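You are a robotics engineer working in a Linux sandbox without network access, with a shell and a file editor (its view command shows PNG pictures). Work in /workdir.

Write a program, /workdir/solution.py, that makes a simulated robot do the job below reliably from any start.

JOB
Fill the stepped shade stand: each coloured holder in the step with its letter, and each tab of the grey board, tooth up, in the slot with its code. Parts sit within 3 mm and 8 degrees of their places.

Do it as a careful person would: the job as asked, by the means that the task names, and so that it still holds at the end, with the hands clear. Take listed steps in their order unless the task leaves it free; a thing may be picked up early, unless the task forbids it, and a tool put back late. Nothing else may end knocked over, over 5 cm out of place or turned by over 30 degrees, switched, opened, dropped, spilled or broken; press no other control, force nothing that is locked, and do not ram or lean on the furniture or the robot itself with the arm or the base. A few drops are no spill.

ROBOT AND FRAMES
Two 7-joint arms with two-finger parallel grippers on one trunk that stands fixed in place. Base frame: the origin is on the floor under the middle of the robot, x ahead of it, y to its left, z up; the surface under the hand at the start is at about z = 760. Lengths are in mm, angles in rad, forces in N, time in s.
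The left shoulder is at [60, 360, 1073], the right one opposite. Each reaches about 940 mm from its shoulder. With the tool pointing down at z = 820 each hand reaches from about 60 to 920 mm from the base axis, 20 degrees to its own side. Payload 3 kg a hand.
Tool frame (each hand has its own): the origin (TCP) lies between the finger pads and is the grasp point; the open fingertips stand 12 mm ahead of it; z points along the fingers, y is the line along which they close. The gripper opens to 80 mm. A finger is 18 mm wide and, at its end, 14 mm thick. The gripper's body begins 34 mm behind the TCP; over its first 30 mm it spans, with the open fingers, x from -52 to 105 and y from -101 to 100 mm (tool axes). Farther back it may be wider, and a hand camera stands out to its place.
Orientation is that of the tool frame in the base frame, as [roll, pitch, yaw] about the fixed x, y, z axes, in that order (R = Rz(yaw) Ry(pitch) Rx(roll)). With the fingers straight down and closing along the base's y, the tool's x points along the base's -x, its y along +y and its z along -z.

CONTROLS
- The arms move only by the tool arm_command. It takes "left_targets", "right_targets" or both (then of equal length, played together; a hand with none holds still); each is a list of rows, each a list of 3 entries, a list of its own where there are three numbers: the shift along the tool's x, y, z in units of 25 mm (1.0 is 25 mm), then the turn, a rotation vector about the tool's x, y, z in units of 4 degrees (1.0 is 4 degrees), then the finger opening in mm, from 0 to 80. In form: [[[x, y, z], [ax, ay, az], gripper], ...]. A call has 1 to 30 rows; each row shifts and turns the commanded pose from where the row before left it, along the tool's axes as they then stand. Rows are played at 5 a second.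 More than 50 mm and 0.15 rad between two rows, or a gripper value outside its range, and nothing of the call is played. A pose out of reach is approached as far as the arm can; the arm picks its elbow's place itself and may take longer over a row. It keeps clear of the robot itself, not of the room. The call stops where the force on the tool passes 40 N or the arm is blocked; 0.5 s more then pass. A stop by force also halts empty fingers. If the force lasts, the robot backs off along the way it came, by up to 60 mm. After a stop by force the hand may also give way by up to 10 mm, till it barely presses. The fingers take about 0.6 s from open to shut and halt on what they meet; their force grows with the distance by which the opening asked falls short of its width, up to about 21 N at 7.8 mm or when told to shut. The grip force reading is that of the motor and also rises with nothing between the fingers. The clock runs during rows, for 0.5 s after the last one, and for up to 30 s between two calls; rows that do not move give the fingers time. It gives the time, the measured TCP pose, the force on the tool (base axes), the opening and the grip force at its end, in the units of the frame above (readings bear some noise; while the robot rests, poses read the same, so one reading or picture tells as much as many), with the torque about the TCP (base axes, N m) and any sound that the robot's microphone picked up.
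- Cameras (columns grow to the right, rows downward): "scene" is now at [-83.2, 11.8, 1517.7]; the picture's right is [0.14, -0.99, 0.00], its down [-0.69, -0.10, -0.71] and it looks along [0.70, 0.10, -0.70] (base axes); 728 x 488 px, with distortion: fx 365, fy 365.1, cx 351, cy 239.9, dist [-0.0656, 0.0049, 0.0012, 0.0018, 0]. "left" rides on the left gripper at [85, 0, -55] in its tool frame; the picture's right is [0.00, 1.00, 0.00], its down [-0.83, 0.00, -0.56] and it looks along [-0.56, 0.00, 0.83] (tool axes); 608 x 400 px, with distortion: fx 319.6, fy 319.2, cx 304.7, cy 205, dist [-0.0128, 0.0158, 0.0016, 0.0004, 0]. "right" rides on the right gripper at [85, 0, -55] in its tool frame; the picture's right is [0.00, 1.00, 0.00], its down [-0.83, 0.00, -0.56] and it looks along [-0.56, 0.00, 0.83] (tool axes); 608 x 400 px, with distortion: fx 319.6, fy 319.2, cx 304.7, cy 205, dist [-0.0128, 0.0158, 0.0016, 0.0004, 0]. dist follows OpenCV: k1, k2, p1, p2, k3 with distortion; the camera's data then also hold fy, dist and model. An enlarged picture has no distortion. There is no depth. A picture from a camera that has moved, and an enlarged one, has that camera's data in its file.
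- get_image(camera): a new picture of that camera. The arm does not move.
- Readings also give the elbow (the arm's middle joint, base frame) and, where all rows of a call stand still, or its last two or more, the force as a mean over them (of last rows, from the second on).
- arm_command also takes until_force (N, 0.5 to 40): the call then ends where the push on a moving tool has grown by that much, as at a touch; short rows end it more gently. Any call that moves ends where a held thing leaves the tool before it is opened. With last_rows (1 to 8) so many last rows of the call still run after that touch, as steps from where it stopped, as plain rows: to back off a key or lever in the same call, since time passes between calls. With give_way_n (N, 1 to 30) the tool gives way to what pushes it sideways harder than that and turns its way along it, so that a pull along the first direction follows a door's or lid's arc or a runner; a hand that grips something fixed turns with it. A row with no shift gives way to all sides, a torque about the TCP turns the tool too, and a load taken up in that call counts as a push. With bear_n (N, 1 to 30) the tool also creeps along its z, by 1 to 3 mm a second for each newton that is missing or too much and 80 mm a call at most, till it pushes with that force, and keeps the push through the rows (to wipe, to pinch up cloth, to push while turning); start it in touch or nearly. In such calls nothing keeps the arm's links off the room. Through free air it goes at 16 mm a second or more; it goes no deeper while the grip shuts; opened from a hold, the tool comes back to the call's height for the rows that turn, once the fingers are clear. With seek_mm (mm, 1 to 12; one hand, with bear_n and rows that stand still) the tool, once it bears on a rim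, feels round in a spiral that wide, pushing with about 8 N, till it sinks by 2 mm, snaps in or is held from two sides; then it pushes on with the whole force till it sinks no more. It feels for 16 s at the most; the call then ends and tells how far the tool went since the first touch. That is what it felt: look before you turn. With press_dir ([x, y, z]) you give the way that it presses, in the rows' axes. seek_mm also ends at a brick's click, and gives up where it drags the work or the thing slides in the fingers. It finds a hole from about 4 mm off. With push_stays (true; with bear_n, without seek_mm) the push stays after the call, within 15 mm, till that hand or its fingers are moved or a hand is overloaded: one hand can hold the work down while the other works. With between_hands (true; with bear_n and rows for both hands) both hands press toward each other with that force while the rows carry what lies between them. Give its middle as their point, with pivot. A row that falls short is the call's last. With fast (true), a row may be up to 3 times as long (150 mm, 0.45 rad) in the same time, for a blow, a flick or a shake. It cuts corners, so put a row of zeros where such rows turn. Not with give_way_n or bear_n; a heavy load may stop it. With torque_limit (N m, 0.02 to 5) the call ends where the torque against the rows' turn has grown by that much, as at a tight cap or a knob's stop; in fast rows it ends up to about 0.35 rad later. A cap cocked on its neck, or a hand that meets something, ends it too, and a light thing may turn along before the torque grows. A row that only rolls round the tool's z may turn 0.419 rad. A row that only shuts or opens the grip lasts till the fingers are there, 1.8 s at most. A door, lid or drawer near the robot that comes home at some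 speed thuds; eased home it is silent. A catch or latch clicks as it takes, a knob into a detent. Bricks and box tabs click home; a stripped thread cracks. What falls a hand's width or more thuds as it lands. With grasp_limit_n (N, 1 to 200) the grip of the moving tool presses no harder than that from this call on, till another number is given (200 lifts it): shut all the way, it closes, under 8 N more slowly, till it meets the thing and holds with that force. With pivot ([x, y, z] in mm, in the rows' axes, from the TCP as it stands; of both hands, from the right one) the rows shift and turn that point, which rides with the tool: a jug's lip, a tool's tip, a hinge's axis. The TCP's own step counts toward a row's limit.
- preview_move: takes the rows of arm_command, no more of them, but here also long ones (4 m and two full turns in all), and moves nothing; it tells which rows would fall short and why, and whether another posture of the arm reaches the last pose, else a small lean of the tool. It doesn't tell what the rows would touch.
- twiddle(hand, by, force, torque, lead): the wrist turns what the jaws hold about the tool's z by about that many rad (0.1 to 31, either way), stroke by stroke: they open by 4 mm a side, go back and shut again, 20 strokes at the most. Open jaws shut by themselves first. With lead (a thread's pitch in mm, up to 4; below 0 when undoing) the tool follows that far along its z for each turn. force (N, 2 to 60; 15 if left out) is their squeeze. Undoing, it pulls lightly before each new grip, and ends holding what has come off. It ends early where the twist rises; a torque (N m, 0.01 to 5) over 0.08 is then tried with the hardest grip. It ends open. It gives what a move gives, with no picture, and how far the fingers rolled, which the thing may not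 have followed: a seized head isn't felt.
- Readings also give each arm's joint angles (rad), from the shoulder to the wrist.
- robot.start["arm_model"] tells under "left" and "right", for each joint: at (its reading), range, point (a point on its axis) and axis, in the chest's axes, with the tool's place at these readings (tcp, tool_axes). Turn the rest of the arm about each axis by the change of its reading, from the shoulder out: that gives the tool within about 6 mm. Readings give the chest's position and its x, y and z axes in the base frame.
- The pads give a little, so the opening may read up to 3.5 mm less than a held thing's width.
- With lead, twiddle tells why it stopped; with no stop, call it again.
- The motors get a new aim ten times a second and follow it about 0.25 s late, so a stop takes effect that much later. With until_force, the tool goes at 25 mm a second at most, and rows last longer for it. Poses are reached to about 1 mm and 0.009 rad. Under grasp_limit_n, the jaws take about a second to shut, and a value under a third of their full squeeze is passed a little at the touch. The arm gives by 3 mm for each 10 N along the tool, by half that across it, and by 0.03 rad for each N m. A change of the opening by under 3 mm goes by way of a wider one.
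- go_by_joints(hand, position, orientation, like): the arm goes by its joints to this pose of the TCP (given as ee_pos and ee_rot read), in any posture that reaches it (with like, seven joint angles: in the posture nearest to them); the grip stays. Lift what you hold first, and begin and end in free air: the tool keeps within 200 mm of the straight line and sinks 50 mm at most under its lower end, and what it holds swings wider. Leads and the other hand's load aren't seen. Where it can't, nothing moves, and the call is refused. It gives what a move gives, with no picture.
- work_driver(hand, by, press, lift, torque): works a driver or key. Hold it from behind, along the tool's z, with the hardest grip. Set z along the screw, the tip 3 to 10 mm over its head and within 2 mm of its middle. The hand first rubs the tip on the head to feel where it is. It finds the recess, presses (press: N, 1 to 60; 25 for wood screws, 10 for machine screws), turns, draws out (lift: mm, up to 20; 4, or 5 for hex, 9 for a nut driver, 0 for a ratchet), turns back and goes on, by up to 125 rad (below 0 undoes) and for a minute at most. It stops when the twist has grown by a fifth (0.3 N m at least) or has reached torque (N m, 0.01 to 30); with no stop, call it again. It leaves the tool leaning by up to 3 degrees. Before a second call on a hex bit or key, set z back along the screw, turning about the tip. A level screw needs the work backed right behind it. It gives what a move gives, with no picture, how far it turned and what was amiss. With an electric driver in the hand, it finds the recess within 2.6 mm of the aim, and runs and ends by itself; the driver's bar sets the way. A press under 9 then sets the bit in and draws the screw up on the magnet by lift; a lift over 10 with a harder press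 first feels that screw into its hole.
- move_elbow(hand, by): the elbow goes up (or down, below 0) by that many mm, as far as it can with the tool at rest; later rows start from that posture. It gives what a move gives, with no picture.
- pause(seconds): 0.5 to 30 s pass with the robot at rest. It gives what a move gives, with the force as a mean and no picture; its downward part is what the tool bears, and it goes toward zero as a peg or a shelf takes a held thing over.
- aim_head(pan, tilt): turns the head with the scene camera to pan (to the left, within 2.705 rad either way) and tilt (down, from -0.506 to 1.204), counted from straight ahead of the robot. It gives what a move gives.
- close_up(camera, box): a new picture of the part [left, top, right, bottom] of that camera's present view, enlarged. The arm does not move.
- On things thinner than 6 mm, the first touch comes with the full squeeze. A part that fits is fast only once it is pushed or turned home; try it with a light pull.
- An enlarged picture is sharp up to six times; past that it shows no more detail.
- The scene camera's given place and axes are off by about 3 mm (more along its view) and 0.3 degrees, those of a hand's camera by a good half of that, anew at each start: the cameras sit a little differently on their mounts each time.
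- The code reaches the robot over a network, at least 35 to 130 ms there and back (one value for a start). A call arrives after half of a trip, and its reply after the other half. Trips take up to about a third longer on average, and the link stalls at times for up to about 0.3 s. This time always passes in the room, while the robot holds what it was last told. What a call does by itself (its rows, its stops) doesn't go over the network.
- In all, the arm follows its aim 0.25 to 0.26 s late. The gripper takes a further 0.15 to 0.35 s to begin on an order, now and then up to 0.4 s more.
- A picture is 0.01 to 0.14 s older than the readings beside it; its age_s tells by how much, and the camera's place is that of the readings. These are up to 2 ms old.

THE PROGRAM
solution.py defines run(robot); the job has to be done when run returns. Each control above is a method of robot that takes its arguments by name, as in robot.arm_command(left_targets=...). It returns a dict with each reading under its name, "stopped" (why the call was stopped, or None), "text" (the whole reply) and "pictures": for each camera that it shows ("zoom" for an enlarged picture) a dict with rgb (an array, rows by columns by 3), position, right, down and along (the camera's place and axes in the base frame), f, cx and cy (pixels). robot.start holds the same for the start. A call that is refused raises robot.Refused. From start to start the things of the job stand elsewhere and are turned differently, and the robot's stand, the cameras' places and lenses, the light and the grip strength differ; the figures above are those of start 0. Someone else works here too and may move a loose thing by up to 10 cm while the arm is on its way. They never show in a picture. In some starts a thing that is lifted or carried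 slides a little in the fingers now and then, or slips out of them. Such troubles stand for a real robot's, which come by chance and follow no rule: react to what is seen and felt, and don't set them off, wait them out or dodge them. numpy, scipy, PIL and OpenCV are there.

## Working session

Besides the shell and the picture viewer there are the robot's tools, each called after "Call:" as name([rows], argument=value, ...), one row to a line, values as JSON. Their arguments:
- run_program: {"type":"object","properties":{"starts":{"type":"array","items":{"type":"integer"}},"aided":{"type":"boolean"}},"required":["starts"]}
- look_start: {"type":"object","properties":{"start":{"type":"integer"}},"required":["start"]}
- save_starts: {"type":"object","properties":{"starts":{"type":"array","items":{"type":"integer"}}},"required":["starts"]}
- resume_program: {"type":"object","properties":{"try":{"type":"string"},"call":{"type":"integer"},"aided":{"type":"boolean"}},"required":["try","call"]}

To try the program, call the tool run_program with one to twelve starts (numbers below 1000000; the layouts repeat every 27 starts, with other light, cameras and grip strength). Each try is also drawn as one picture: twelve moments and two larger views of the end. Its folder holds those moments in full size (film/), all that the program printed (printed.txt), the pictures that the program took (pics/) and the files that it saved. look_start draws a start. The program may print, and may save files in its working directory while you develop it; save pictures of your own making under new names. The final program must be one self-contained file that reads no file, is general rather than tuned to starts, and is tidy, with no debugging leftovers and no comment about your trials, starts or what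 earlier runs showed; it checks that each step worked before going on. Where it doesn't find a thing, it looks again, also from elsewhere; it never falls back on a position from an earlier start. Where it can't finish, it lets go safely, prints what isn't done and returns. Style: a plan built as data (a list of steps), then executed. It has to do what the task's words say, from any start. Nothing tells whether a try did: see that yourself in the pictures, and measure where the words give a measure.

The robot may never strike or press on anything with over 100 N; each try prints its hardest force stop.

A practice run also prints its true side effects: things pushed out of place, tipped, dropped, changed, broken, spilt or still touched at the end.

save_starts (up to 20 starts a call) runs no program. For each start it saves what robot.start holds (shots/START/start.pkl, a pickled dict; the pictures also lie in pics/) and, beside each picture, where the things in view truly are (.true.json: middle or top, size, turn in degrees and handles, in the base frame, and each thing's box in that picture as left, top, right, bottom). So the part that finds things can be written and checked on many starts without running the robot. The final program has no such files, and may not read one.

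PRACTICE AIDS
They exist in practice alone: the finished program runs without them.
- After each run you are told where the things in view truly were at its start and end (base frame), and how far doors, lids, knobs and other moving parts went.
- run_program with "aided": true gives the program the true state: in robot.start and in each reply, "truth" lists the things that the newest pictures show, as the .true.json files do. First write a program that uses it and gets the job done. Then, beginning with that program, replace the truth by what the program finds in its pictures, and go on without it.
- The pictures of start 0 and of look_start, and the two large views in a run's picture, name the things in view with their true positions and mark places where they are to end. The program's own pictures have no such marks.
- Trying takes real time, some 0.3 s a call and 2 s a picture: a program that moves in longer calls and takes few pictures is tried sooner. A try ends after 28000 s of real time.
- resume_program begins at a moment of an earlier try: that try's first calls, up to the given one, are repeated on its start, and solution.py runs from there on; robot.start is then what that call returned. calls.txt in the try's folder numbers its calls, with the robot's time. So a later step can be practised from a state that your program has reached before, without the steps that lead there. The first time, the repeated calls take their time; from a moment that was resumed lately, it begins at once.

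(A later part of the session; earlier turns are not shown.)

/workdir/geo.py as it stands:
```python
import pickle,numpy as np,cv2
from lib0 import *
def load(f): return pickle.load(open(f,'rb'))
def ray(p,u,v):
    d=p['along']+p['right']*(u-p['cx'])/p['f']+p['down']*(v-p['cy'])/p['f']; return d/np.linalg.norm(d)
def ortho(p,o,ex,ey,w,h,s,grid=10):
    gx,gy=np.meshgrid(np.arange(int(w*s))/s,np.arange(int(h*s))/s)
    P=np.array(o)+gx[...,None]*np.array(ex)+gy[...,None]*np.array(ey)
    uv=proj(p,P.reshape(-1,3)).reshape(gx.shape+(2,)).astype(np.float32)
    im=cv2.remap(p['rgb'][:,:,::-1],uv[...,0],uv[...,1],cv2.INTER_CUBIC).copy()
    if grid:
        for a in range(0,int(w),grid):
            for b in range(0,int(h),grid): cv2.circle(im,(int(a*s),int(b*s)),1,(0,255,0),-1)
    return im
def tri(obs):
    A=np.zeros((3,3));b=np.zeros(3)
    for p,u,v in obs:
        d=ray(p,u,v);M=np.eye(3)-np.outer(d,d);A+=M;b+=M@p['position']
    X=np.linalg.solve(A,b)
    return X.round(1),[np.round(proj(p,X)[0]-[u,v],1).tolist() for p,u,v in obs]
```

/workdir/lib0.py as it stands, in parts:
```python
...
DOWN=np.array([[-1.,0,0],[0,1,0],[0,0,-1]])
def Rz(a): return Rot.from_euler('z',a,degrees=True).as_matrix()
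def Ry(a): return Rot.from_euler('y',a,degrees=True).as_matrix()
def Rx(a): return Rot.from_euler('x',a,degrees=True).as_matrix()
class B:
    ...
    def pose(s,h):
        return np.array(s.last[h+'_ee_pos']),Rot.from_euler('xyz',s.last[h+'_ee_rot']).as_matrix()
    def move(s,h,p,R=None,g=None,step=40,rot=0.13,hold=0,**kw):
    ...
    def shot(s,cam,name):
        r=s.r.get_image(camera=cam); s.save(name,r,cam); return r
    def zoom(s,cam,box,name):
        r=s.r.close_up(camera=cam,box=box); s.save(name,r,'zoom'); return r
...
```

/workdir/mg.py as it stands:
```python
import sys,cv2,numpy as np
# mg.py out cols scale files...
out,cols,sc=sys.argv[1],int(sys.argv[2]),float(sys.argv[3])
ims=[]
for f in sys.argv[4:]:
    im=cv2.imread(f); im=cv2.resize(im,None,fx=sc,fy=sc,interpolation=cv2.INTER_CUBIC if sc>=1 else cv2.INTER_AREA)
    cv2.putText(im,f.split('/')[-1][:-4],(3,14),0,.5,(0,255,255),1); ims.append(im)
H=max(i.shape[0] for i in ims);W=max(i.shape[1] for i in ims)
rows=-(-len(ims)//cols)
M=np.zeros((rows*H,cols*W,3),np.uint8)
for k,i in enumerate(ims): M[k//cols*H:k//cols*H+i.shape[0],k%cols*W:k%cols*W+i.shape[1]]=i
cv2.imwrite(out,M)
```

View /workdir/v/a.png

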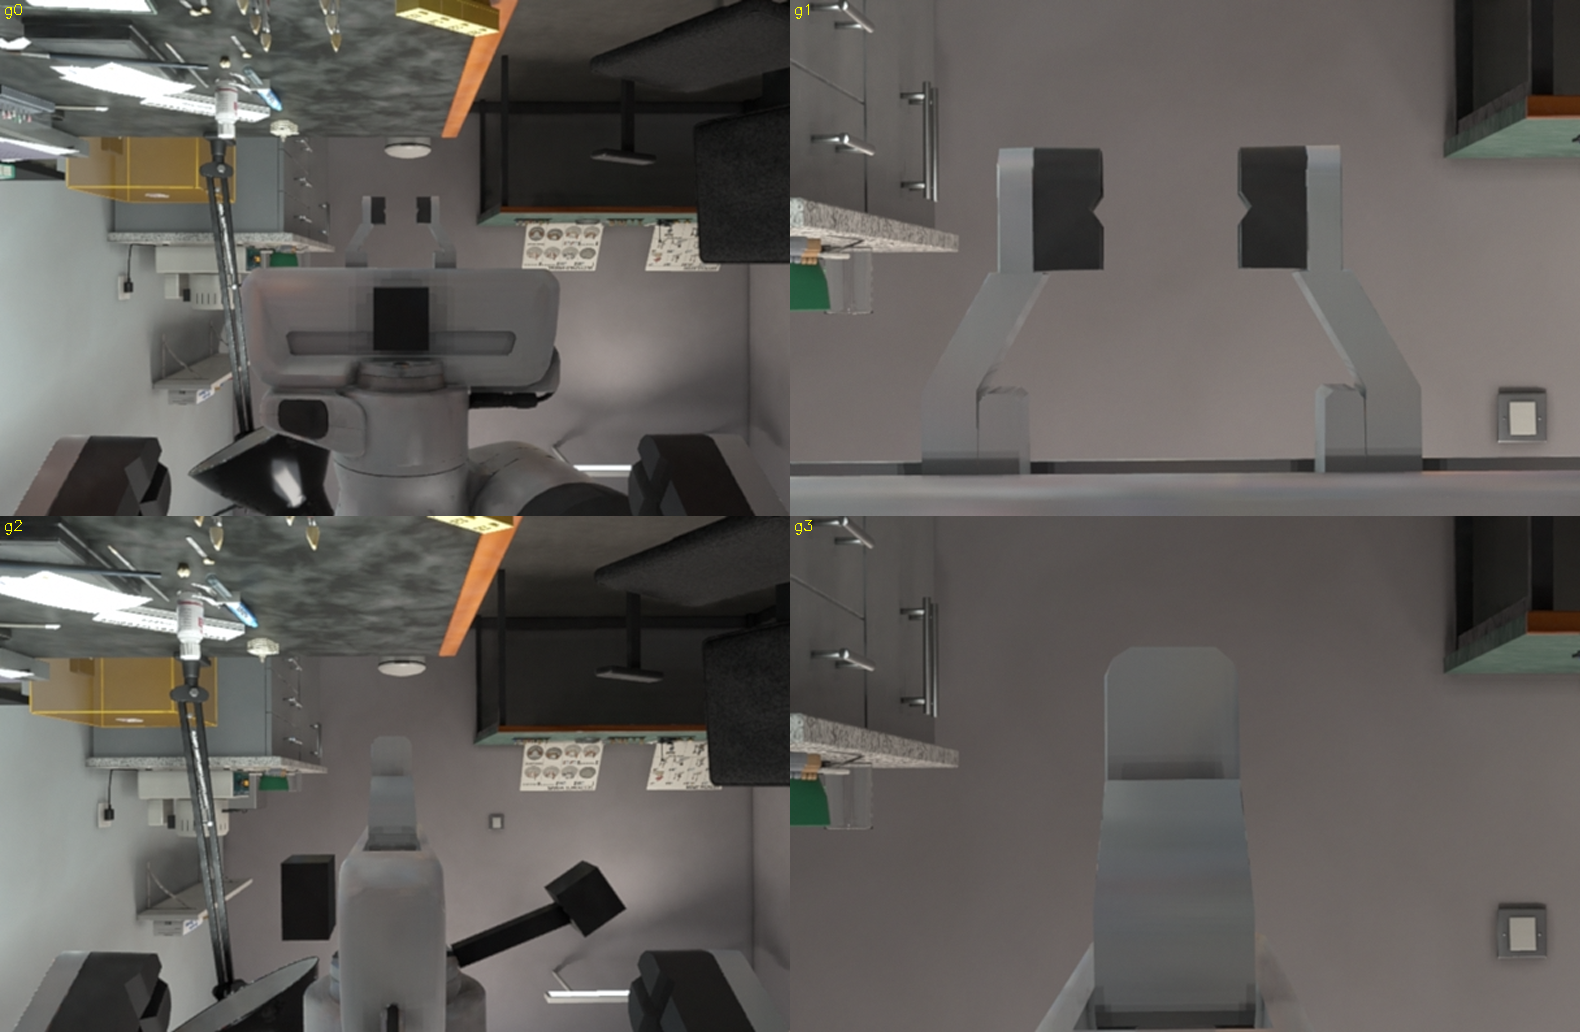

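View /workdir/v/b.png

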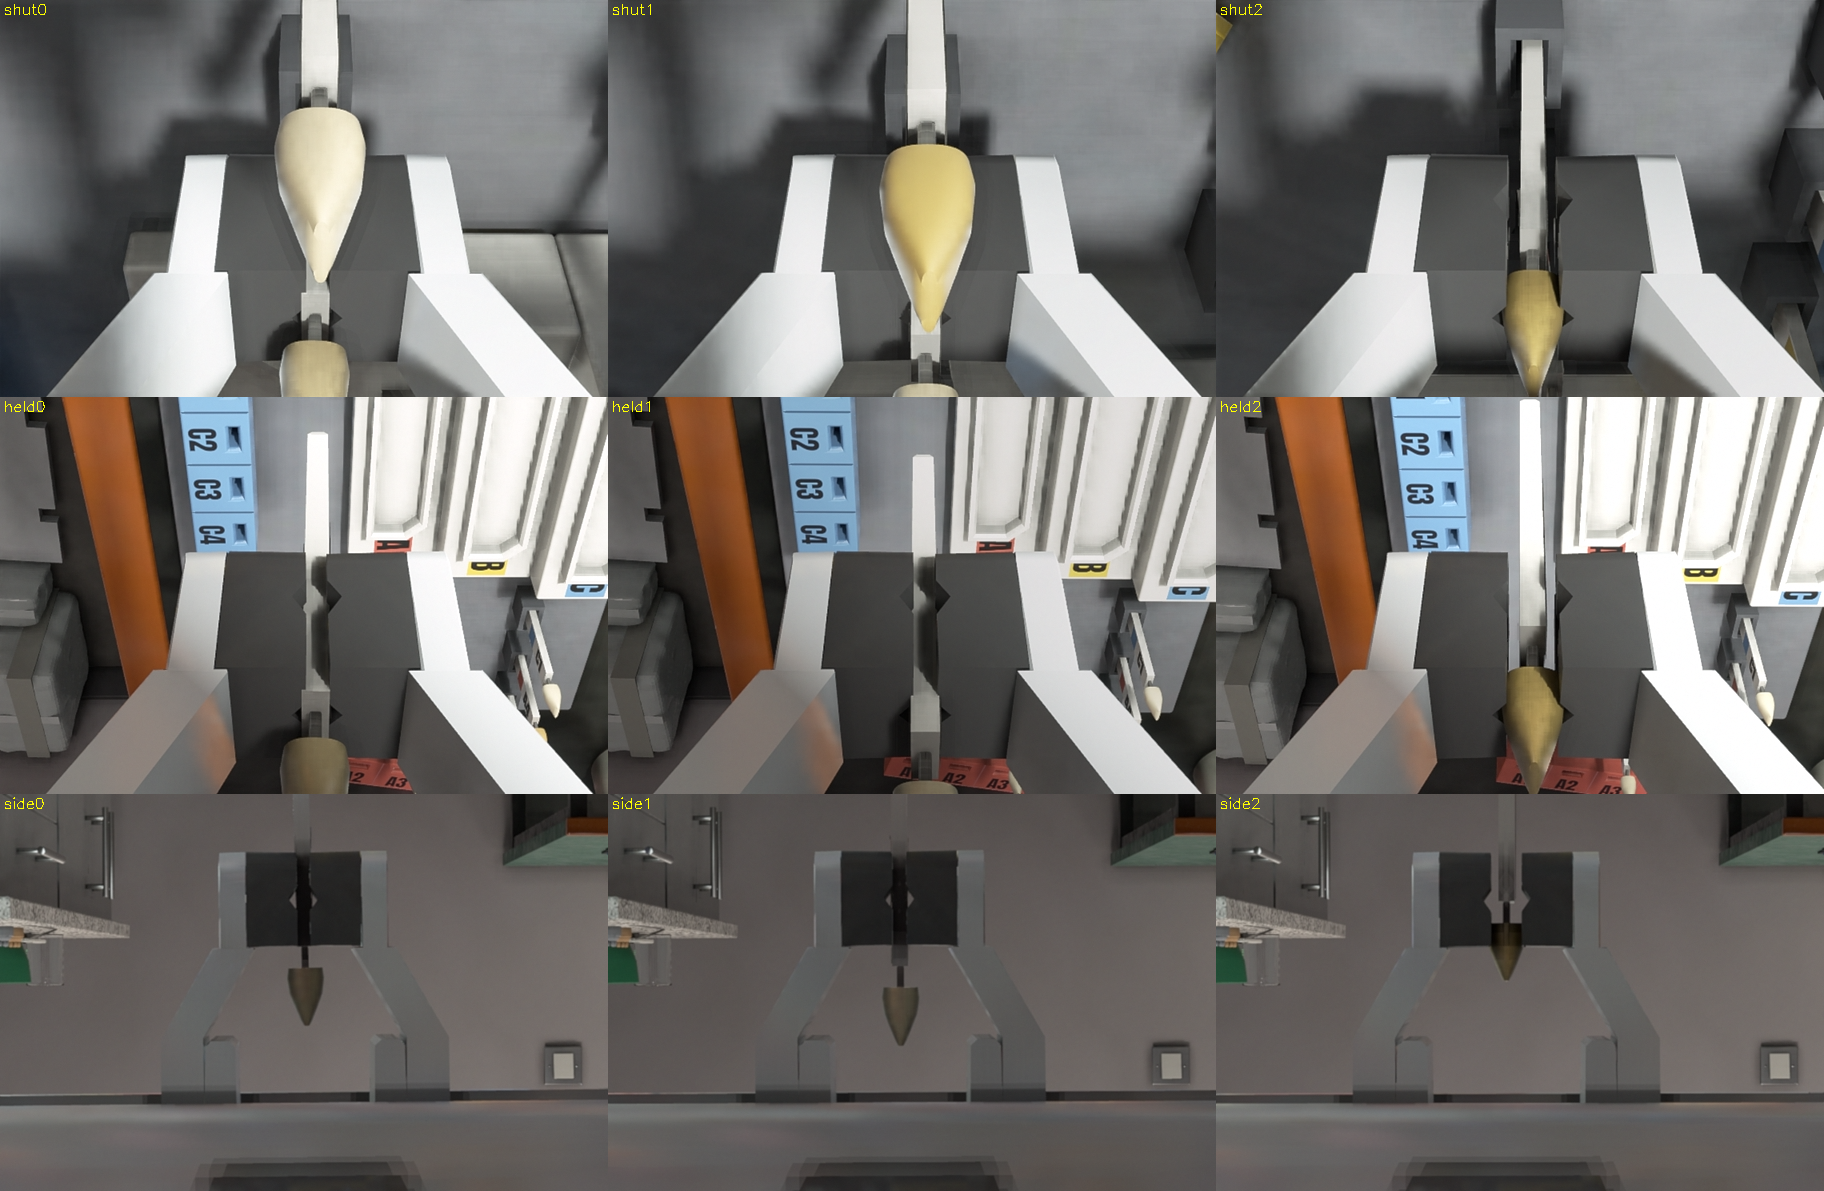

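```bash
cd /workdir; cat > g2.py <<'E'
from geo import *
import glob
for f in sorted(glob.glob('runs/006_start0/*.pkl')):
    p,r=load(f)
    h='right' if np.linalg.norm(p['position']-r['right_ee_pos'])<130 else 'left'
    R=Rot.from_euler('xyz',r[h+'_ee_rot']).as_matrix()
    print(f[-12:],h,(R.T@(p['position']-r[h+'_ee_pos'])).round(2),(R.T@np.c_[p['right'],p['along']]).round(4).T.tolist(),p['f'],p['cx'],p['cy'])
# gripper ortho
ims=[]
for n,ax in (('g0',1),('g2',0),('g1',1),('g3',0),('side0',1),('side1',1)):
    p,r=load(f'runs/006_start0/{n}.pkl')
    R=Rot.from_euler('xyz',r['left_ee_rot']).as_matrix(); t=np.array(r['left_ee_pos'])
    if n in('g0','g2'): im=ortho(p,t-120*R[:,ax]-200*R[:,2],R[:,ax],R[:,2],240,220,3)
    else: im=ortho(p,t-40*R[:,ax]-50*R[:,2],R[:,ax],R[:,2],80,73.4,9)
    ims.append(im[:660,:720])
cv2.imwrite('v/a.png',np.vstack([np.hstack(ims[i:i+2]) for i in (0,2,4)]))
E
python3 g2.py; grep -h stopped runs/006_start0/printed.txt | head -2
```

```text
tart0/g0.pkl right [ 86.41   0.59 -54.7 ] [[-0.0022, 1.0, 0.0008], [-0.5617, -0.0019, 0.8273]] 474.6 305.2 206.4
tart0/g1.pkl right [ 86.52   0.65 -54.52] [[-0.0012, 1.0, -0.0002], [-0.5627, -0.0004, 0.8266]] 1582.6 307.4 223.3
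tart0/g2.pkl right [ 86.38   0.61 -54.67] [[-0.0013, 1.0, 0.0006], [-0.5619, -0.0013, 0.8272]] 474.6 305.2 206.4
tart0/g3.pkl right [ 86.38   0.81 -54.66] [[-0.0012, 1.0, 0.0006], [-0.5619, -0.0012, 0.8272]] 1582.6 307.4 223.3
t0/held0.pkl left [ 8.582e+01  5.000e-02 -5.613e+01] [[-0.0006, 1.0, 0.0002], [-0.5626, -0.0006, 0.8267]] 791.7 305.7 -62.1
t0/held1.pkl left [ 8.563e+01  1.000e-02 -5.586e+01] [[-0.0011, 1.0, 0.0007], [-0.5625, -0.0012, 0.8269]] 791.7 305.7 -62.1
t0/held2.pkl left [ 85.68   0.19 -55.97] [[-0.0004, 1.0, 0.0008], [-0.5626, -0.0009, 0.8267]] 791.7 305.7 -62.1
rt0/pre0.pkl left [ 85.6   0.  -55.9] [[-0.001, 1.0, 0.0005], [-0.562, -0.001, 0.8271]] 791.7 305.7 -62.1
rt0/pre1.pkl left [ 85.49   0.11 -55.87] [[-0.0022, 1.0, -0.0003], [-0.5626, -0.0011, 0.8266]] 791.7 305.7 -62.1
rt0/pre2.pkl left [ 85.79   0.38 -55.97] [[-0.0004, 1.0, 0.0018], [-0.5626, -0.0017, 0.8267]] 791.7 305.7 -62.1
t0/shut0.pkl left [ 85.5  -0.1 -56. ] [[-0.0014, 1.0, 0.0002], [-0.5621, -0.0009, 0.827]] 791.7 305.7 -62.1
t0/shut1.pkl left [ 85.49   0.13 -56.  ] [[-0.0023, 1.0, -0.0001], [-0.5624, -0.0012, 0.8268]] 791.7 305.7 -62.1
t0/shut2.pkl left [ 85.8  -0.1 -55.7] [[-0.0002, 1.0, -0.0], [-0.5631, -0.0001, 0.8263]] 791.7 305.7 -62.1
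t0/side0.pkl right [ 86.63   0.45 -54.69] [[-0.0013, 1.0, -0.0002], [-0.5627, -0.0005, 0.8266]] 1582.6 307.4 173.7
t0/side1.pkl right [ 86.32   0.61 -54.58] [[-0.0012, 1.0, 0.0006], [-0.5619, -0.0012, 0.8272]] 1582.6 307.4 173.7
t0/side2.pkl right [ 86.46   0.61 -54.61] [[-0.0013, 1.0, 0.0007], [-0.5619, -0.0013, 0.8272]] 1582.6 307.4 173.7
idefull0.pkl right [ 86.63   0.45 -54.69] [[-0.0013, 1.0, -0.0002], [-0.5627, -0.0005, 0.8266]] 319.6 304.7 205.0
idefull1.pkl right [ 86.38   0.61 -54.67] [[-0.0012, 1.0, 0.0006], [-0.5619, -0.0012, 0.8272]] 319.6 304.7 205.0
idefull2.pkl right [ 86.46   0.61 -54.61] [[-0.0013, 1.0, 0.0007], [-0.5619, -0.0013, 0.8272]] 319.6 304.7 205.0
left t 25.8 to [648. 218. 803.] err [ 0.3  0.5 -0.4] [-0.11 -0.32  0.41] stopped in row 4 (left hand): the force on the tool changed by as much as was asked; the commanded pose now lies on the row's line, as far along as the tool got F [0.0, 0.1, -0.5] w 2.6 []
stopped in row 4 (left hand): the force on the tool changed by as much as was asked; the commanded pose now lies on the row's line, as far along as the tool got
```

View /workdir/v/a.png

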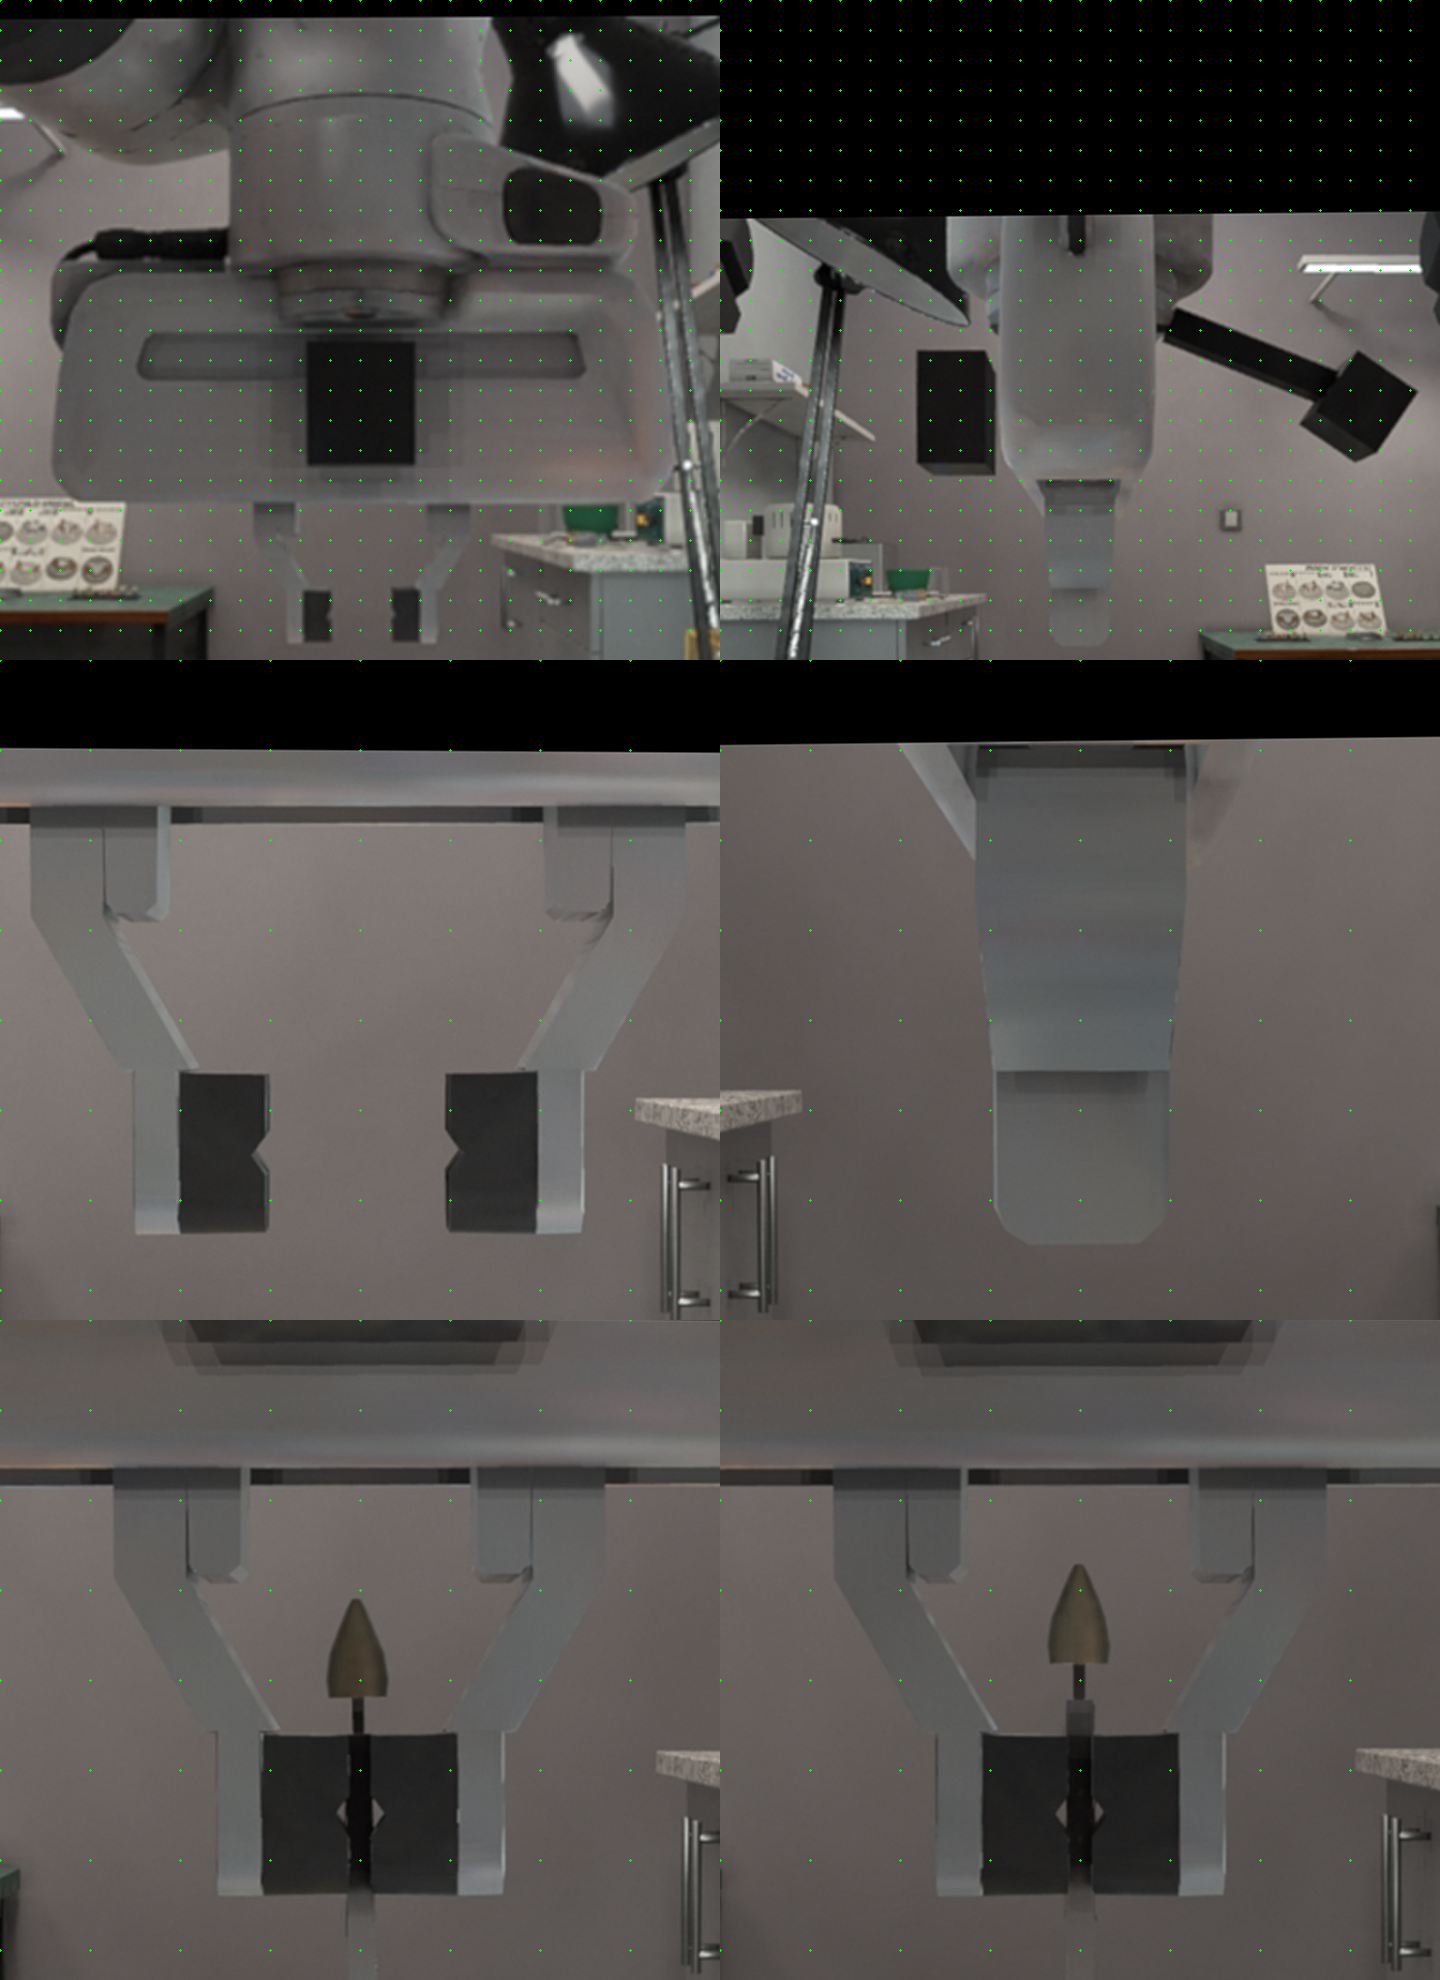

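```bash
cd /workdir; cat lib0.py > solution.py; cat >> solution.py <<'E'
def run(robot):
    b=B(robot)
    def look(name,target,dist,yaw,lean,box=(102,67,506,333),h='left'):
        R=Rz(yaw)@Ry(lean)@DOWN
        al=R@np.array([-.56,0,.83]); al/=np.linalg.norm(al)
        p=np.array(target)-dist*al-R@np.array([85,0,-55])
        b.move(h,p,R,hold=3)
        return b.zoom(h,list(box),name)
    def exact(h,p,R,g=None):
        b.move(h,p,R,g=g,hold=1)
        b.move(h,p,R,g=g,hold=1)
    RL=Rz(-90)@DOWN
    def tr(r,n): print([(t['centre'],t['yaw'],t['tilt'],t['foot_top_z']) for t in r.get('truth',[]) if t['name']==n and t['centre'][2]>795])
    b.move('right',[550,-150,1080])
    S=[674,110,790]
    b.move('left',[600,230,930],DOWN)
    look('c0',S,210,0,0)
    look('c1',S,210,90,0)
    look('c2',S,210,90,30)
    look('c3',S,210,0,25)
    look('c4',S,210,-90,30)
    look('c5',S,210,-90,0)
    look('c6',[634,110,780],170,-90,34,(182,120,426,280))
    b.move('left',[565,110,860],RL,g=40)
    exact('left',[565,110,815],RL)
    b.move('left',[565,110,786],RL,step=10,until_force=8)
    r=b.move('left',[565,110,786],RL,g=0,hold=5); print(r['left_grip_force'])
    b.move('left',[565,110,860],RL,step=20,hold=5)
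    print(b.last['left_mean force'])
    b.zoom('left',[102,67,506,333],'held')
    b.move('left',[600,230,950],RL,hold=2)
    look('e0',[600,200,942],230,90,-56,(243,160,365,240),'right')
    b.move('left',[600,230,950],DOWN,hold=2)
    b.zoom('right',[203,133,405,267],'e1')
    b.move('left',[600,230,950],Rx(-40)@DOWN,hold=2)
    b.zoom('right',[203,133,405,267],'e2')
    b.move('left',[600,230,950],RL,hold=2)
    b.move('right',[550,-150,1080],DOWN)
    b.move('left',[710,110,860],RL)
    exact('left',[710,110,830],RL)
    b.zoom('left',[102,67,506,333],'above')
    r=b.move('left',[710,110,810],RL,step=5,until_force=6)
    r=b.move('left',b.pose('left')[0],RL,g=34,hold=3)
    b.move('left',[710,110,880],RL)
    r=b.shot('left','placed'); tr(r,'tab holder')
    look('d0',[710,110,822],170,-90,0,(152,100,456,300))
    look('d1',[710,110,822],170,-90,30,(152,100,456,300))
    b.move('left',[648,218,880],RL,g=14)
    exact('left',[648,218,835],RL)
    b.move('left',[648,218,802],RL,step=10,until_force=8)
    b.move('left',[648,218,802],RL,g=0,hold=5)
    b.move('left',[648,218,880],RL,step=20)
    b.move('left',[715.5,97.5,880],RL)
    exact('left',[715.5,97.5,864],RL)
    b.zoom('left',[182,160,426,320],'tababove')
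    r=b.move('left',[715.5,97.5,835],RL,step=5,until_force=4)
    r=b.move('left',b.pose('left')[0],RL,g=14,hold=3)
    b.move('left',[715.5,97.5,900],RL)
    r=b.shot('left','tabplaced'); tr(r,'sample tab')
    look('d2',[710,110,830],170,0,-10,(152,100,456,300))
E
```

```text
(no output)
```

Call:
run_program(starts=[0], aided=true)

```text
start 0: the program ran to its end; ended at 86 s after 60 calls; force stops 0; side effects: sg tab c3 is still touched; picture: runs/007_start0/film.png
truly, at the start (base frame, mm): sample tab middle [648.0, 252.0, 794.0], turned -90.0 degrees; sample tab middle [700.0, 286.0, 794.0], turned -90.0 degrees; sample tab middle [648.0, 2.0, 794.0], turned -90.0 degrees; sample tab middle [700.0, -32.0, 794.0], turned -90.0 degrees; tab holder middle [636.0, -125.0, 772.0], turned -14.0 degrees; sample tab middle [648.0, -66.0, 794.0], turned -90.0 degrees; sample tab middle [700.0, 218.0, 794.0], turned -90.0 degrees; sample tab middle [700.0, -66.0, 794.0], turned -90.0 degrees; sample tab middle [648.0, 286.0, 794.0], turned -90.0 degrees; tab holder middle [560.0, 320.0, 777.0], turned 135.0 degrees; sample tab middle [700.0, 2.0, 794.0], turned -90.0 degrees; sample tab middle [648.0, -32.0, 794.0], turned -90.0 degrees; sample tab middle [648.0, 218.0, 794.0], turned -90.0 degrees; sample tab middle [700.0, 252.0, 794.0], turned -90.0 degrees; tab holder middle [565.0, 110.0, 778.0], turned -90.0 degrees; pink flask lid middle [688.0, -243.0, 975.0], turned -90.0 degrees
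truly, at the end (base frame, mm): sample tab middle [648.0, 252.0, 794.0], turned -90.0 degrees; sample tab middle [700.0, 286.0, 794.0], turned -90.0 degrees; sample tab middle [648.0, 2.0, 794.0], turned -90.0 degrees; sample tab middle [700.0, -32.0, 794.0], turned -90.0 degrees; tab holder middle [636.0, -125.0, 772.0], turned -14.0 degrees; sample tab middle [648.0, -66.0, 794.0], turned -90.0 degrees; sample tab middle [700.0, 218.0, 794.0], turned -90.0 degrees; sample tab middle [700.0, -66.0, 794.0], turned -90.0 degrees; sample tab middle [648.0, 286.0, 794.0], turned -90.0 degrees; tab holder middle [560.0, 320.0, 777.0], turned 135.0 degrees; sample tab middle [700.0, 2.0, 794.0], turned -90.0 degrees; sample tab middle [648.0, -32.0, 794.0], turned -90.0 degrees; sample tab middle [684.0, 104.0, 901.0], turned 0.0 degrees; sample tab middle [700.0, 252.0, 794.0], turned -90.0 degrees; tab holder middle [516.0, 111.0, 772.0], turned -89.0 degrees; shade stand middle [672.0, 110.0, 785.0], turned -90.0 degrees
e F [-0.7, 0.0, -0.1] w 80.0 []
left t 56.6 to [710. 110. 860.] err [-1.1  0.8 -0.6] [0.17 0.38 0.01] None F [-0.4, 0.4, 0.1] w 0.2 []
left t 57.6 to [710. 110. 830.] err [ 0.4 -0.8 -0.9] [ 0.34 -0.21  0.07] None F [-0.1, 0.4, -0.3] w 0.2 []
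left t 58.5 to [710. 110. 830.] err [0.1 0.3 0.6] [-0.29 -0.32  0.13] None F [0.5, -0.5, 1.1] w 0.2 []
left t 60.3 to [710. 110. 810.] err [0.6 0.8 6.3] [ 0.    0.21 -0.22] stopped in row 5 (left hand): the force on the tool changed by as much as was asked; the commanded pose now lies on the row's line, as far along as the tool got F [-0.3, 0.8, 0.8] w 0.2 []
left t 61.6 to [710.6 110.8 816.3] err [ 0.5 -1.1  0.1] [ 0.    0.21 -0.22] None F [0.7, -0.3, -0.4] w 33.7 []
left t 62.7 to [710. 110. 880.] err [-1.  -0.8  0.2] [ 0.12 -0.21  0.3 ] None F [-1.0, -0.8, 0.3] w 33.7 []
[]
left t 64.3 to [710.  120.1 907.9] err [ 0.7  1.8 -1.3] [ 0.    0.21 -0.1 ] None F [0.9, -0.2, 0.0] w 33.7 []
left t 66.5 to [710.   75.8 901.5] err [-0.6 -0.9  1.3] [-0.32 -0.08  0.08] None F [-0.7, 0.3, 0.1] w 33.7 []
left t 68.1 to [648. 218. 880.] err [ 0.6  0.4 -0.1] [ 0.11 -0.26  0.01] None F [0.1, 0.2, 0.0] w 13.9 []
left t 69.3 to [648. 218. 835.] err [-0.1 -0.6  1.1] [ 0.11  0.32 -0.1 ] None F [-1.1, 0.7, -0.4] w 13.9 []
left t 70.2 to [648. 218. 835.] err [ 0.3 -0.4 -0.4] [ 0.17 -0.21 -0.1 ] None F [0.8, 0.4, -0.3] w 13.9 []
left t 72.1 to [648. 218. 802.] err [-0.6  2.1  0.5] [-0.4   0.21 -0.1 ] None F [-0.2, -0.7, 0.2] w 13.9 []
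left t 73.8 to [648. 218. 802.] err [ 0.1 -0.4 -0.5] [ 0.23 -0.21  0.41] None F [0.6, 0.0, 0.2] w 2.9 []
left t 75.2 to [648. 218. 880.] err [-0.7  0.1  0. ] [0.11 0.09 0.01] None F [0.3, 1.0, -0.2] w 2.9 []
left t 76.5 to [715.5  97.5 880. ] err [ 0.2 -2.4 -0.8] [0.11 0.09 0.01] None F [0.4, 0.1, -0.3] w 2.9 []
left t 77.5 to [715.5  97.5 864. ] err [ 0.7 -0.1  1.2] [-0.4  -0.03 -0.1 ] None F [0.2, 0.2, 0.0] w 2.9 []
left t 78.4 to [715.5  97.5 864. ] err [-0.5  0.6 -0.3] [ 0.11  0.09 -0.1 ] None F [-0.4, -0.4, -0.2] w 2.9 []
left t 80.3 to [715.5  97.5 835. ] err [ 0.1  2.3 -0.2] [ 0.11  0.09 -0.1 ] None F [-0.7, -0.2, -0.6] w 2.9 []
left t 81.6 to [715.6  99.8 834.8] err [ 0.  -0.5 -0.1] [ 0.12 -0.38  0.41] None F [0.1, 0.8, -0.1] w 13.4 []
left t 82.6 to [715.5  97.5 900. ] err [ 1.8  0.3 -0.3] [-0.52  0.03 -0.1 ] None F [1.0, 0.1, -0.4] w 13.4 []
[([712.0, 98.0, 888.0], -90.0, 1, [859.0, 916.0])]
left t 86.4 to [685.2 110.  912.9] err [-1.5 -1.  -0.4] [ 0.2   0.09 -0.17] None F [-0.4, 0.5, 0.2] w 13.4 []
```

```bash
cd /workdir; d=runs/007_start0; cut -c1-150 $d/printed.txt | sed -n '10,100p' | sed 's/stopped in row.*/STOP/'; python3 mg.py v/b.png 3 1 $d/e?.png $d/held.png $d/above.png $d/d1.png $d/tababove.png $d/d2.png $d/c6.png
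```

```text
left t 27.1 to [565. 110. 860.] err [-0.1 -0.9  0.5] [-0.12 -0.32 -0.39] None F [-0.4, -0.3, 0.8] w 40.0 []
left t 28.2 to [565. 110. 815.] err [-0.9  0.9 -0.2] [-0.17  0.38  0.13] None F [-0.8, -0.3, -0.3] w 40.0 []
left t 29.2 to [565. 110. 815.] err [ 0.1 -0.4 -0.3] [0.23 0.09 0.18] None F [-0.6, 0.7, -0.3] w 40.0 []
left t 30.9 to [565. 110. 786.] err [ 1.2  0.3 -0.1] [0.23 0.09 0.18] None F [-0.2, 0.3, -0.2] w 40.0 []
left t 32.6 to [565. 110. 786.] err [ 0.2 -0.2  0.1] [-0.29  0.03 -0.27] None F [0.3, 0.3, 0.2] w 23.9 []
20.9
left t 34.7 to [565. 110. 860.] err [-2.5 -0.6 -0.8] [ 0.11 -0.02  0.18] STOP
[-0.38, 0.03, -0.05]
left t 36.5 to [600. 230. 950.] err [ 0.9 -0.4  0.8] [-0.11 -0.03  0.01] None F [-1.0, -1.1, -0.2] w 0.2 []
right t 41.2 to [600.   63.1 981.7] err [ 0.  -0.9 -0.8] [-0.02 -0.12 -0.18] None F [0.3, -0.1, -0.5] w 80.0 []
left t 44.9 to [600. 230. 950.] err [-2.3  0.7 -0.5] [ 0.21 -0.   -0.32] None F [-0.6, 0.3, 0.1] w 0.2 []
left t 47.1 to [600. 230. 950.] err [1.1 0.1 0.7] [ 0.03 -0.06  0.32] None F [-0.4, -0.4, 0.7] w 0.2 []
left t 51.0 to [600. 230. 950.] err [-0.5 -0.4 -0.8] [-0.4  -0.09  0.01] None F [0.0, 0.5, 0.3] w 0.2 []
right t 55.1 to [ 550. -150. 1080.] err [-0.1 -0.2  0.7] [-0.09 -0.11  0.21] None F [-0.7, 0.0, -0.1] w 80.0 []
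left t 56.6 to [710. 110. 860.] err [-1.1  0.8 -0.6] [0.17 0.38 0.01] None F [-0.4, 0.4, 0.1] w 0.2 []
left t 57.6 to [710. 110. 830.] err [ 0.4 -0.8 -0.9] [ 0.34 -0.21  0.07] None F [-0.1, 0.4, -0.3] w 0.2 []
left t 58.5 to [710. 110. 830.] err [0.1 0.3 0.6] [-0.29 -0.32  0.13] None F [0.5, -0.5, 1.1] w 0.2 []
left t 60.3 to [710. 110. 810.] err [0.6 0.8 6.3] [ 0.    0.21 -0.22] STOP
left t 61.6 to [710.6 110.8 816.3] err [ 0.5 -1.1  0.1] [ 0.    0.21 -0.22] None F [0.7, -0.3, -0.4] w 33.7 []
left t 62.7 to [710. 110. 880.] err [-1.  -0.8  0.2] [ 0.12 -0.21  0.3 ] None F [-1.0, -0.8, 0.3] w 33.7 []
[]
left t 64.3 to [710.  120.1 907.9] err [ 0.7  1.8 -1.3] [ 0.    0.21 -0.1 ] None F [0.9, -0.2, 0.0] w 33.7 []
left t 66.5 to [710.   75.8 901.5] err [-0.6 -0.9  1.3] [-0.32 -0.08  0.08] None F [-0.7, 0.3, 0.1] w 33.7 []
left t 68.1 to [648. 218. 880.] err [ 0.6  0.4 -0.1] [ 0.11 -0.26  0.01] None F [0.1, 0.2, 0.0] w 13.9 []
left t 69.3 to [648. 218. 835.] err [-0.1 -0.6  1.1] [ 0.11  0.32 -0.1 ] None F [-1.1, 0.7, -0.4] w 13.9 []
left t 70.2 to [648. 218. 835.] err [ 0.3 -0.4 -0.4] [ 0.17 -0.21 -0.1 ] None F [0.8, 0.4, -0.3] w 13.9 []
left t 72.1 to [648. 218. 802.] err [-0.6  2.1  0.5] [-0.4   0.21 -0.1 ] None F [-0.2, -0.7, 0.2] w 13.9 []
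left t 73.8 to [648. 218. 802.] err [ 0.1 -0.4 -0.5] [ 0.23 -0.21  0.41] None F [0.6, 0.0, 0.2] w 2.9 []
left t 75.2 to [648. 218. 880.] err [-0.7  0.1  0. ] [0.11 0.09 0.01] None F [0.3, 1.0, -0.2] w 2.9 []
left t 76.5 to [715.5  97.5 880. ] err [ 0.2 -2.4 -0.8] [0.11 0.09 0.01] None F [0.4, 0.1, -0.3] w 2.9 []
left t 77.5 to [715.5  97.5 864. ] err [ 0.7 -0.1  1.2] [-0.4  -0.03 -0.1 ] None F [0.2, 0.2, 0.0] w 2.9 []
left t 78.4 to [715.5  97.5 864. ] err [-0.5  0.6 -0.3] [ 0.11  0.09 -0.1 ] None F [-0.4, -0.4, -0.2] w 2.9 []
left t 80.3 to [715.5  97.5 835. ] err [ 0.1  2.3 -0.2] [ 0.11  0.09 -0.1 ] None F [-0.7, -0.2, -0.6] w 2.9 []
left t 81.6 to [715.6  99.8 834.8] err [ 0.  -0.5 -0.1] [ 0.12 -0.38  0.41] None F [0.1, 0.8, -0.1] w 13.4 []
left t 82.6 to [715.5  97.5 900. ] err [ 1.8  0.3 -0.3] [-0.52  0.03 -0.1 ] None F [1.0, 0.1, -0.4] w 13.4 []
[([712.0, 98.0, 888.0], -90.0, 1, [859.0, 916.0])]
left t 86.4 to [685.2 110.  912.9] err [-1.5 -1.  -0.4] [ 0.2   0.09 -0.17] None F [-0.4, 0.5, 0.2] w 13.4 []
```

View /workdir/v/b.png

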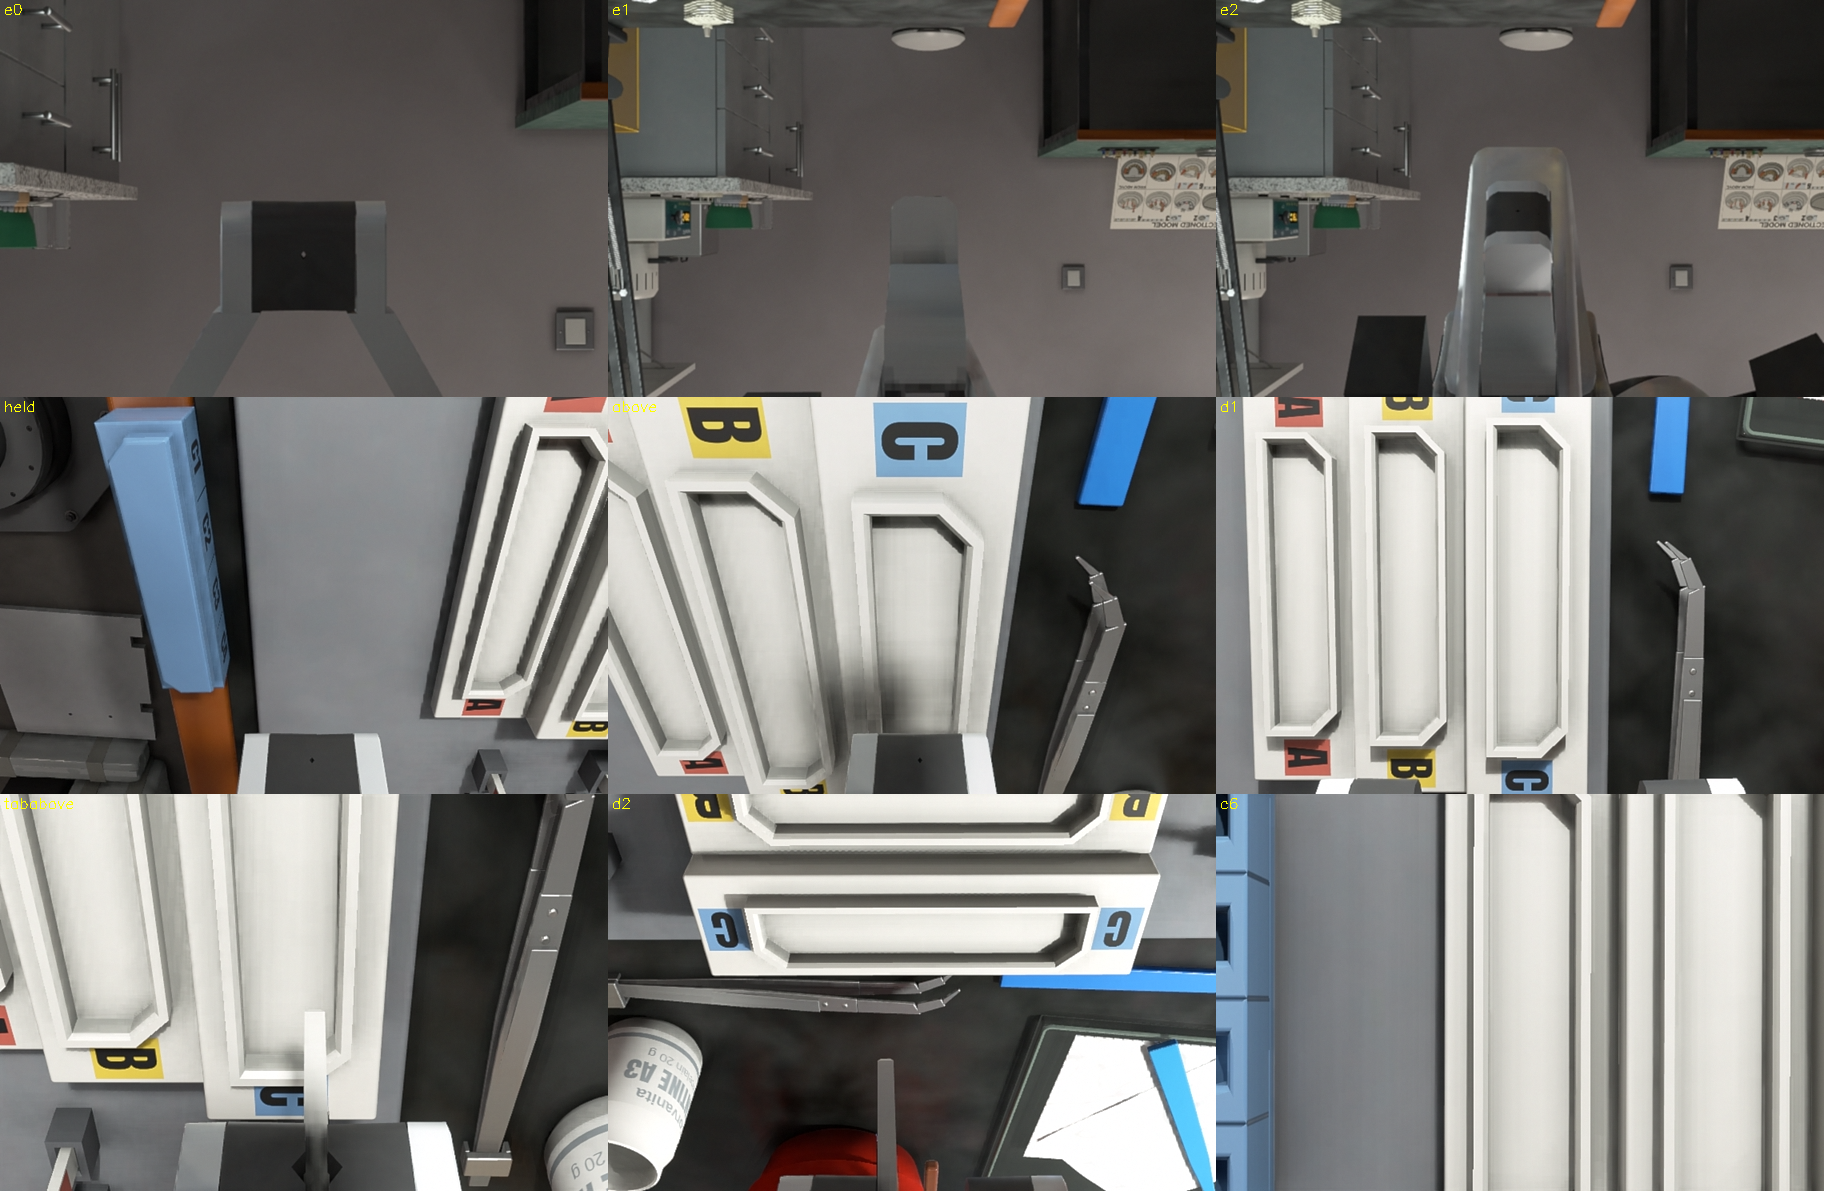

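```bash
cd /workdir; d=runs/007_start0; grep stopped $d/printed.txt | cut -c60-600; sed -n 15,26p $d/calls.txt; ls $d/film; python3 - <<'E'
from geo import *
p,r=load('runs/007_start0/held.pkl'); print(r['text'])
E
```

```text
 -0.02  0.18] stopped in row 8 (left hand): the held thing left the tool; the commanded pose is now the measured one F [-0.4, -0.6, -0.5] w 0.2 []
.21 -0.22] stopped in row 5 (left hand): the force on the tool changed by as much as was asked; the commanded pose now lies on the row's line, as far along as the tool got F [-0.3, 0.8, 0.8] w 0.2 []
15 25.4 s arm_command
16 25.5 s close_up
17 27.1 s arm_command
18 28.2 s arm_command
19 29.2 s arm_command
20 30.9 s arm_command
21 32.6 s arm_command
22 34.7 s arm_command
23 34.7 s close_up
24 36.5 s arm_command
25 41.2 s arm_command
26 41.3 s close_up
00_0s.png
01_6s.png
02_21s.png
03_27s.png
04_33s.png
05_41s.png
06_55s.png
07_60s.png
08_67s.png
09_72s.png
10_83s.png
11_86s.png
t: 34.7
left_ee_pos: [562.5, 109.4, 859.2]
left_ee_rot: [-3.142, -0.002, 1.574]
left_force: [-0.4, -0.6, -0.5]
left_mean force: [-0.38, 0.03, -0.05]
left_moment: [0.01, -0.01, 0.01]
left_gripper_width: 0.2
left_grip_force: 16.8
left_joint angles: [-0.798, 1.356, 1.459, 2.068, -1.435, 1.374, -0.323]
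left_elbow: [336.2, 525.2, 1129.9]
right_ee_pos: [550.1, -149.7, 1076.9]
right_ee_rot: [3.141, 0.0, 3.142]
right_force: [0.0, -0.7, 0.4]
right_mean force: [0.13, 0.01, 0.18]
right_moment: [0.0, -0.01, 0.02]
right_gripper_width: 80.0
right_grip_force: 0.1
right_joint angles: [0.38, -0.047, 0.024, 2.11, 0.002, 1.079, 0.403]
right_elbow: [118.5, -332.8, 1392.0]
left joints allow a turn about the tool's z of: [3.316, -2.443]
chest position: [-0.1, 0.1, 1072.9]
chest axes: [[1.0, 0.0, 0.0], [0.0, 1.0, 0.0], [0.0, 0.0, 1.0]]
head pan, tilt: [0.145, 0.778]
stopped in row 8 (left hand): the held thing left the tool; the commanded pose is now the measured one
```

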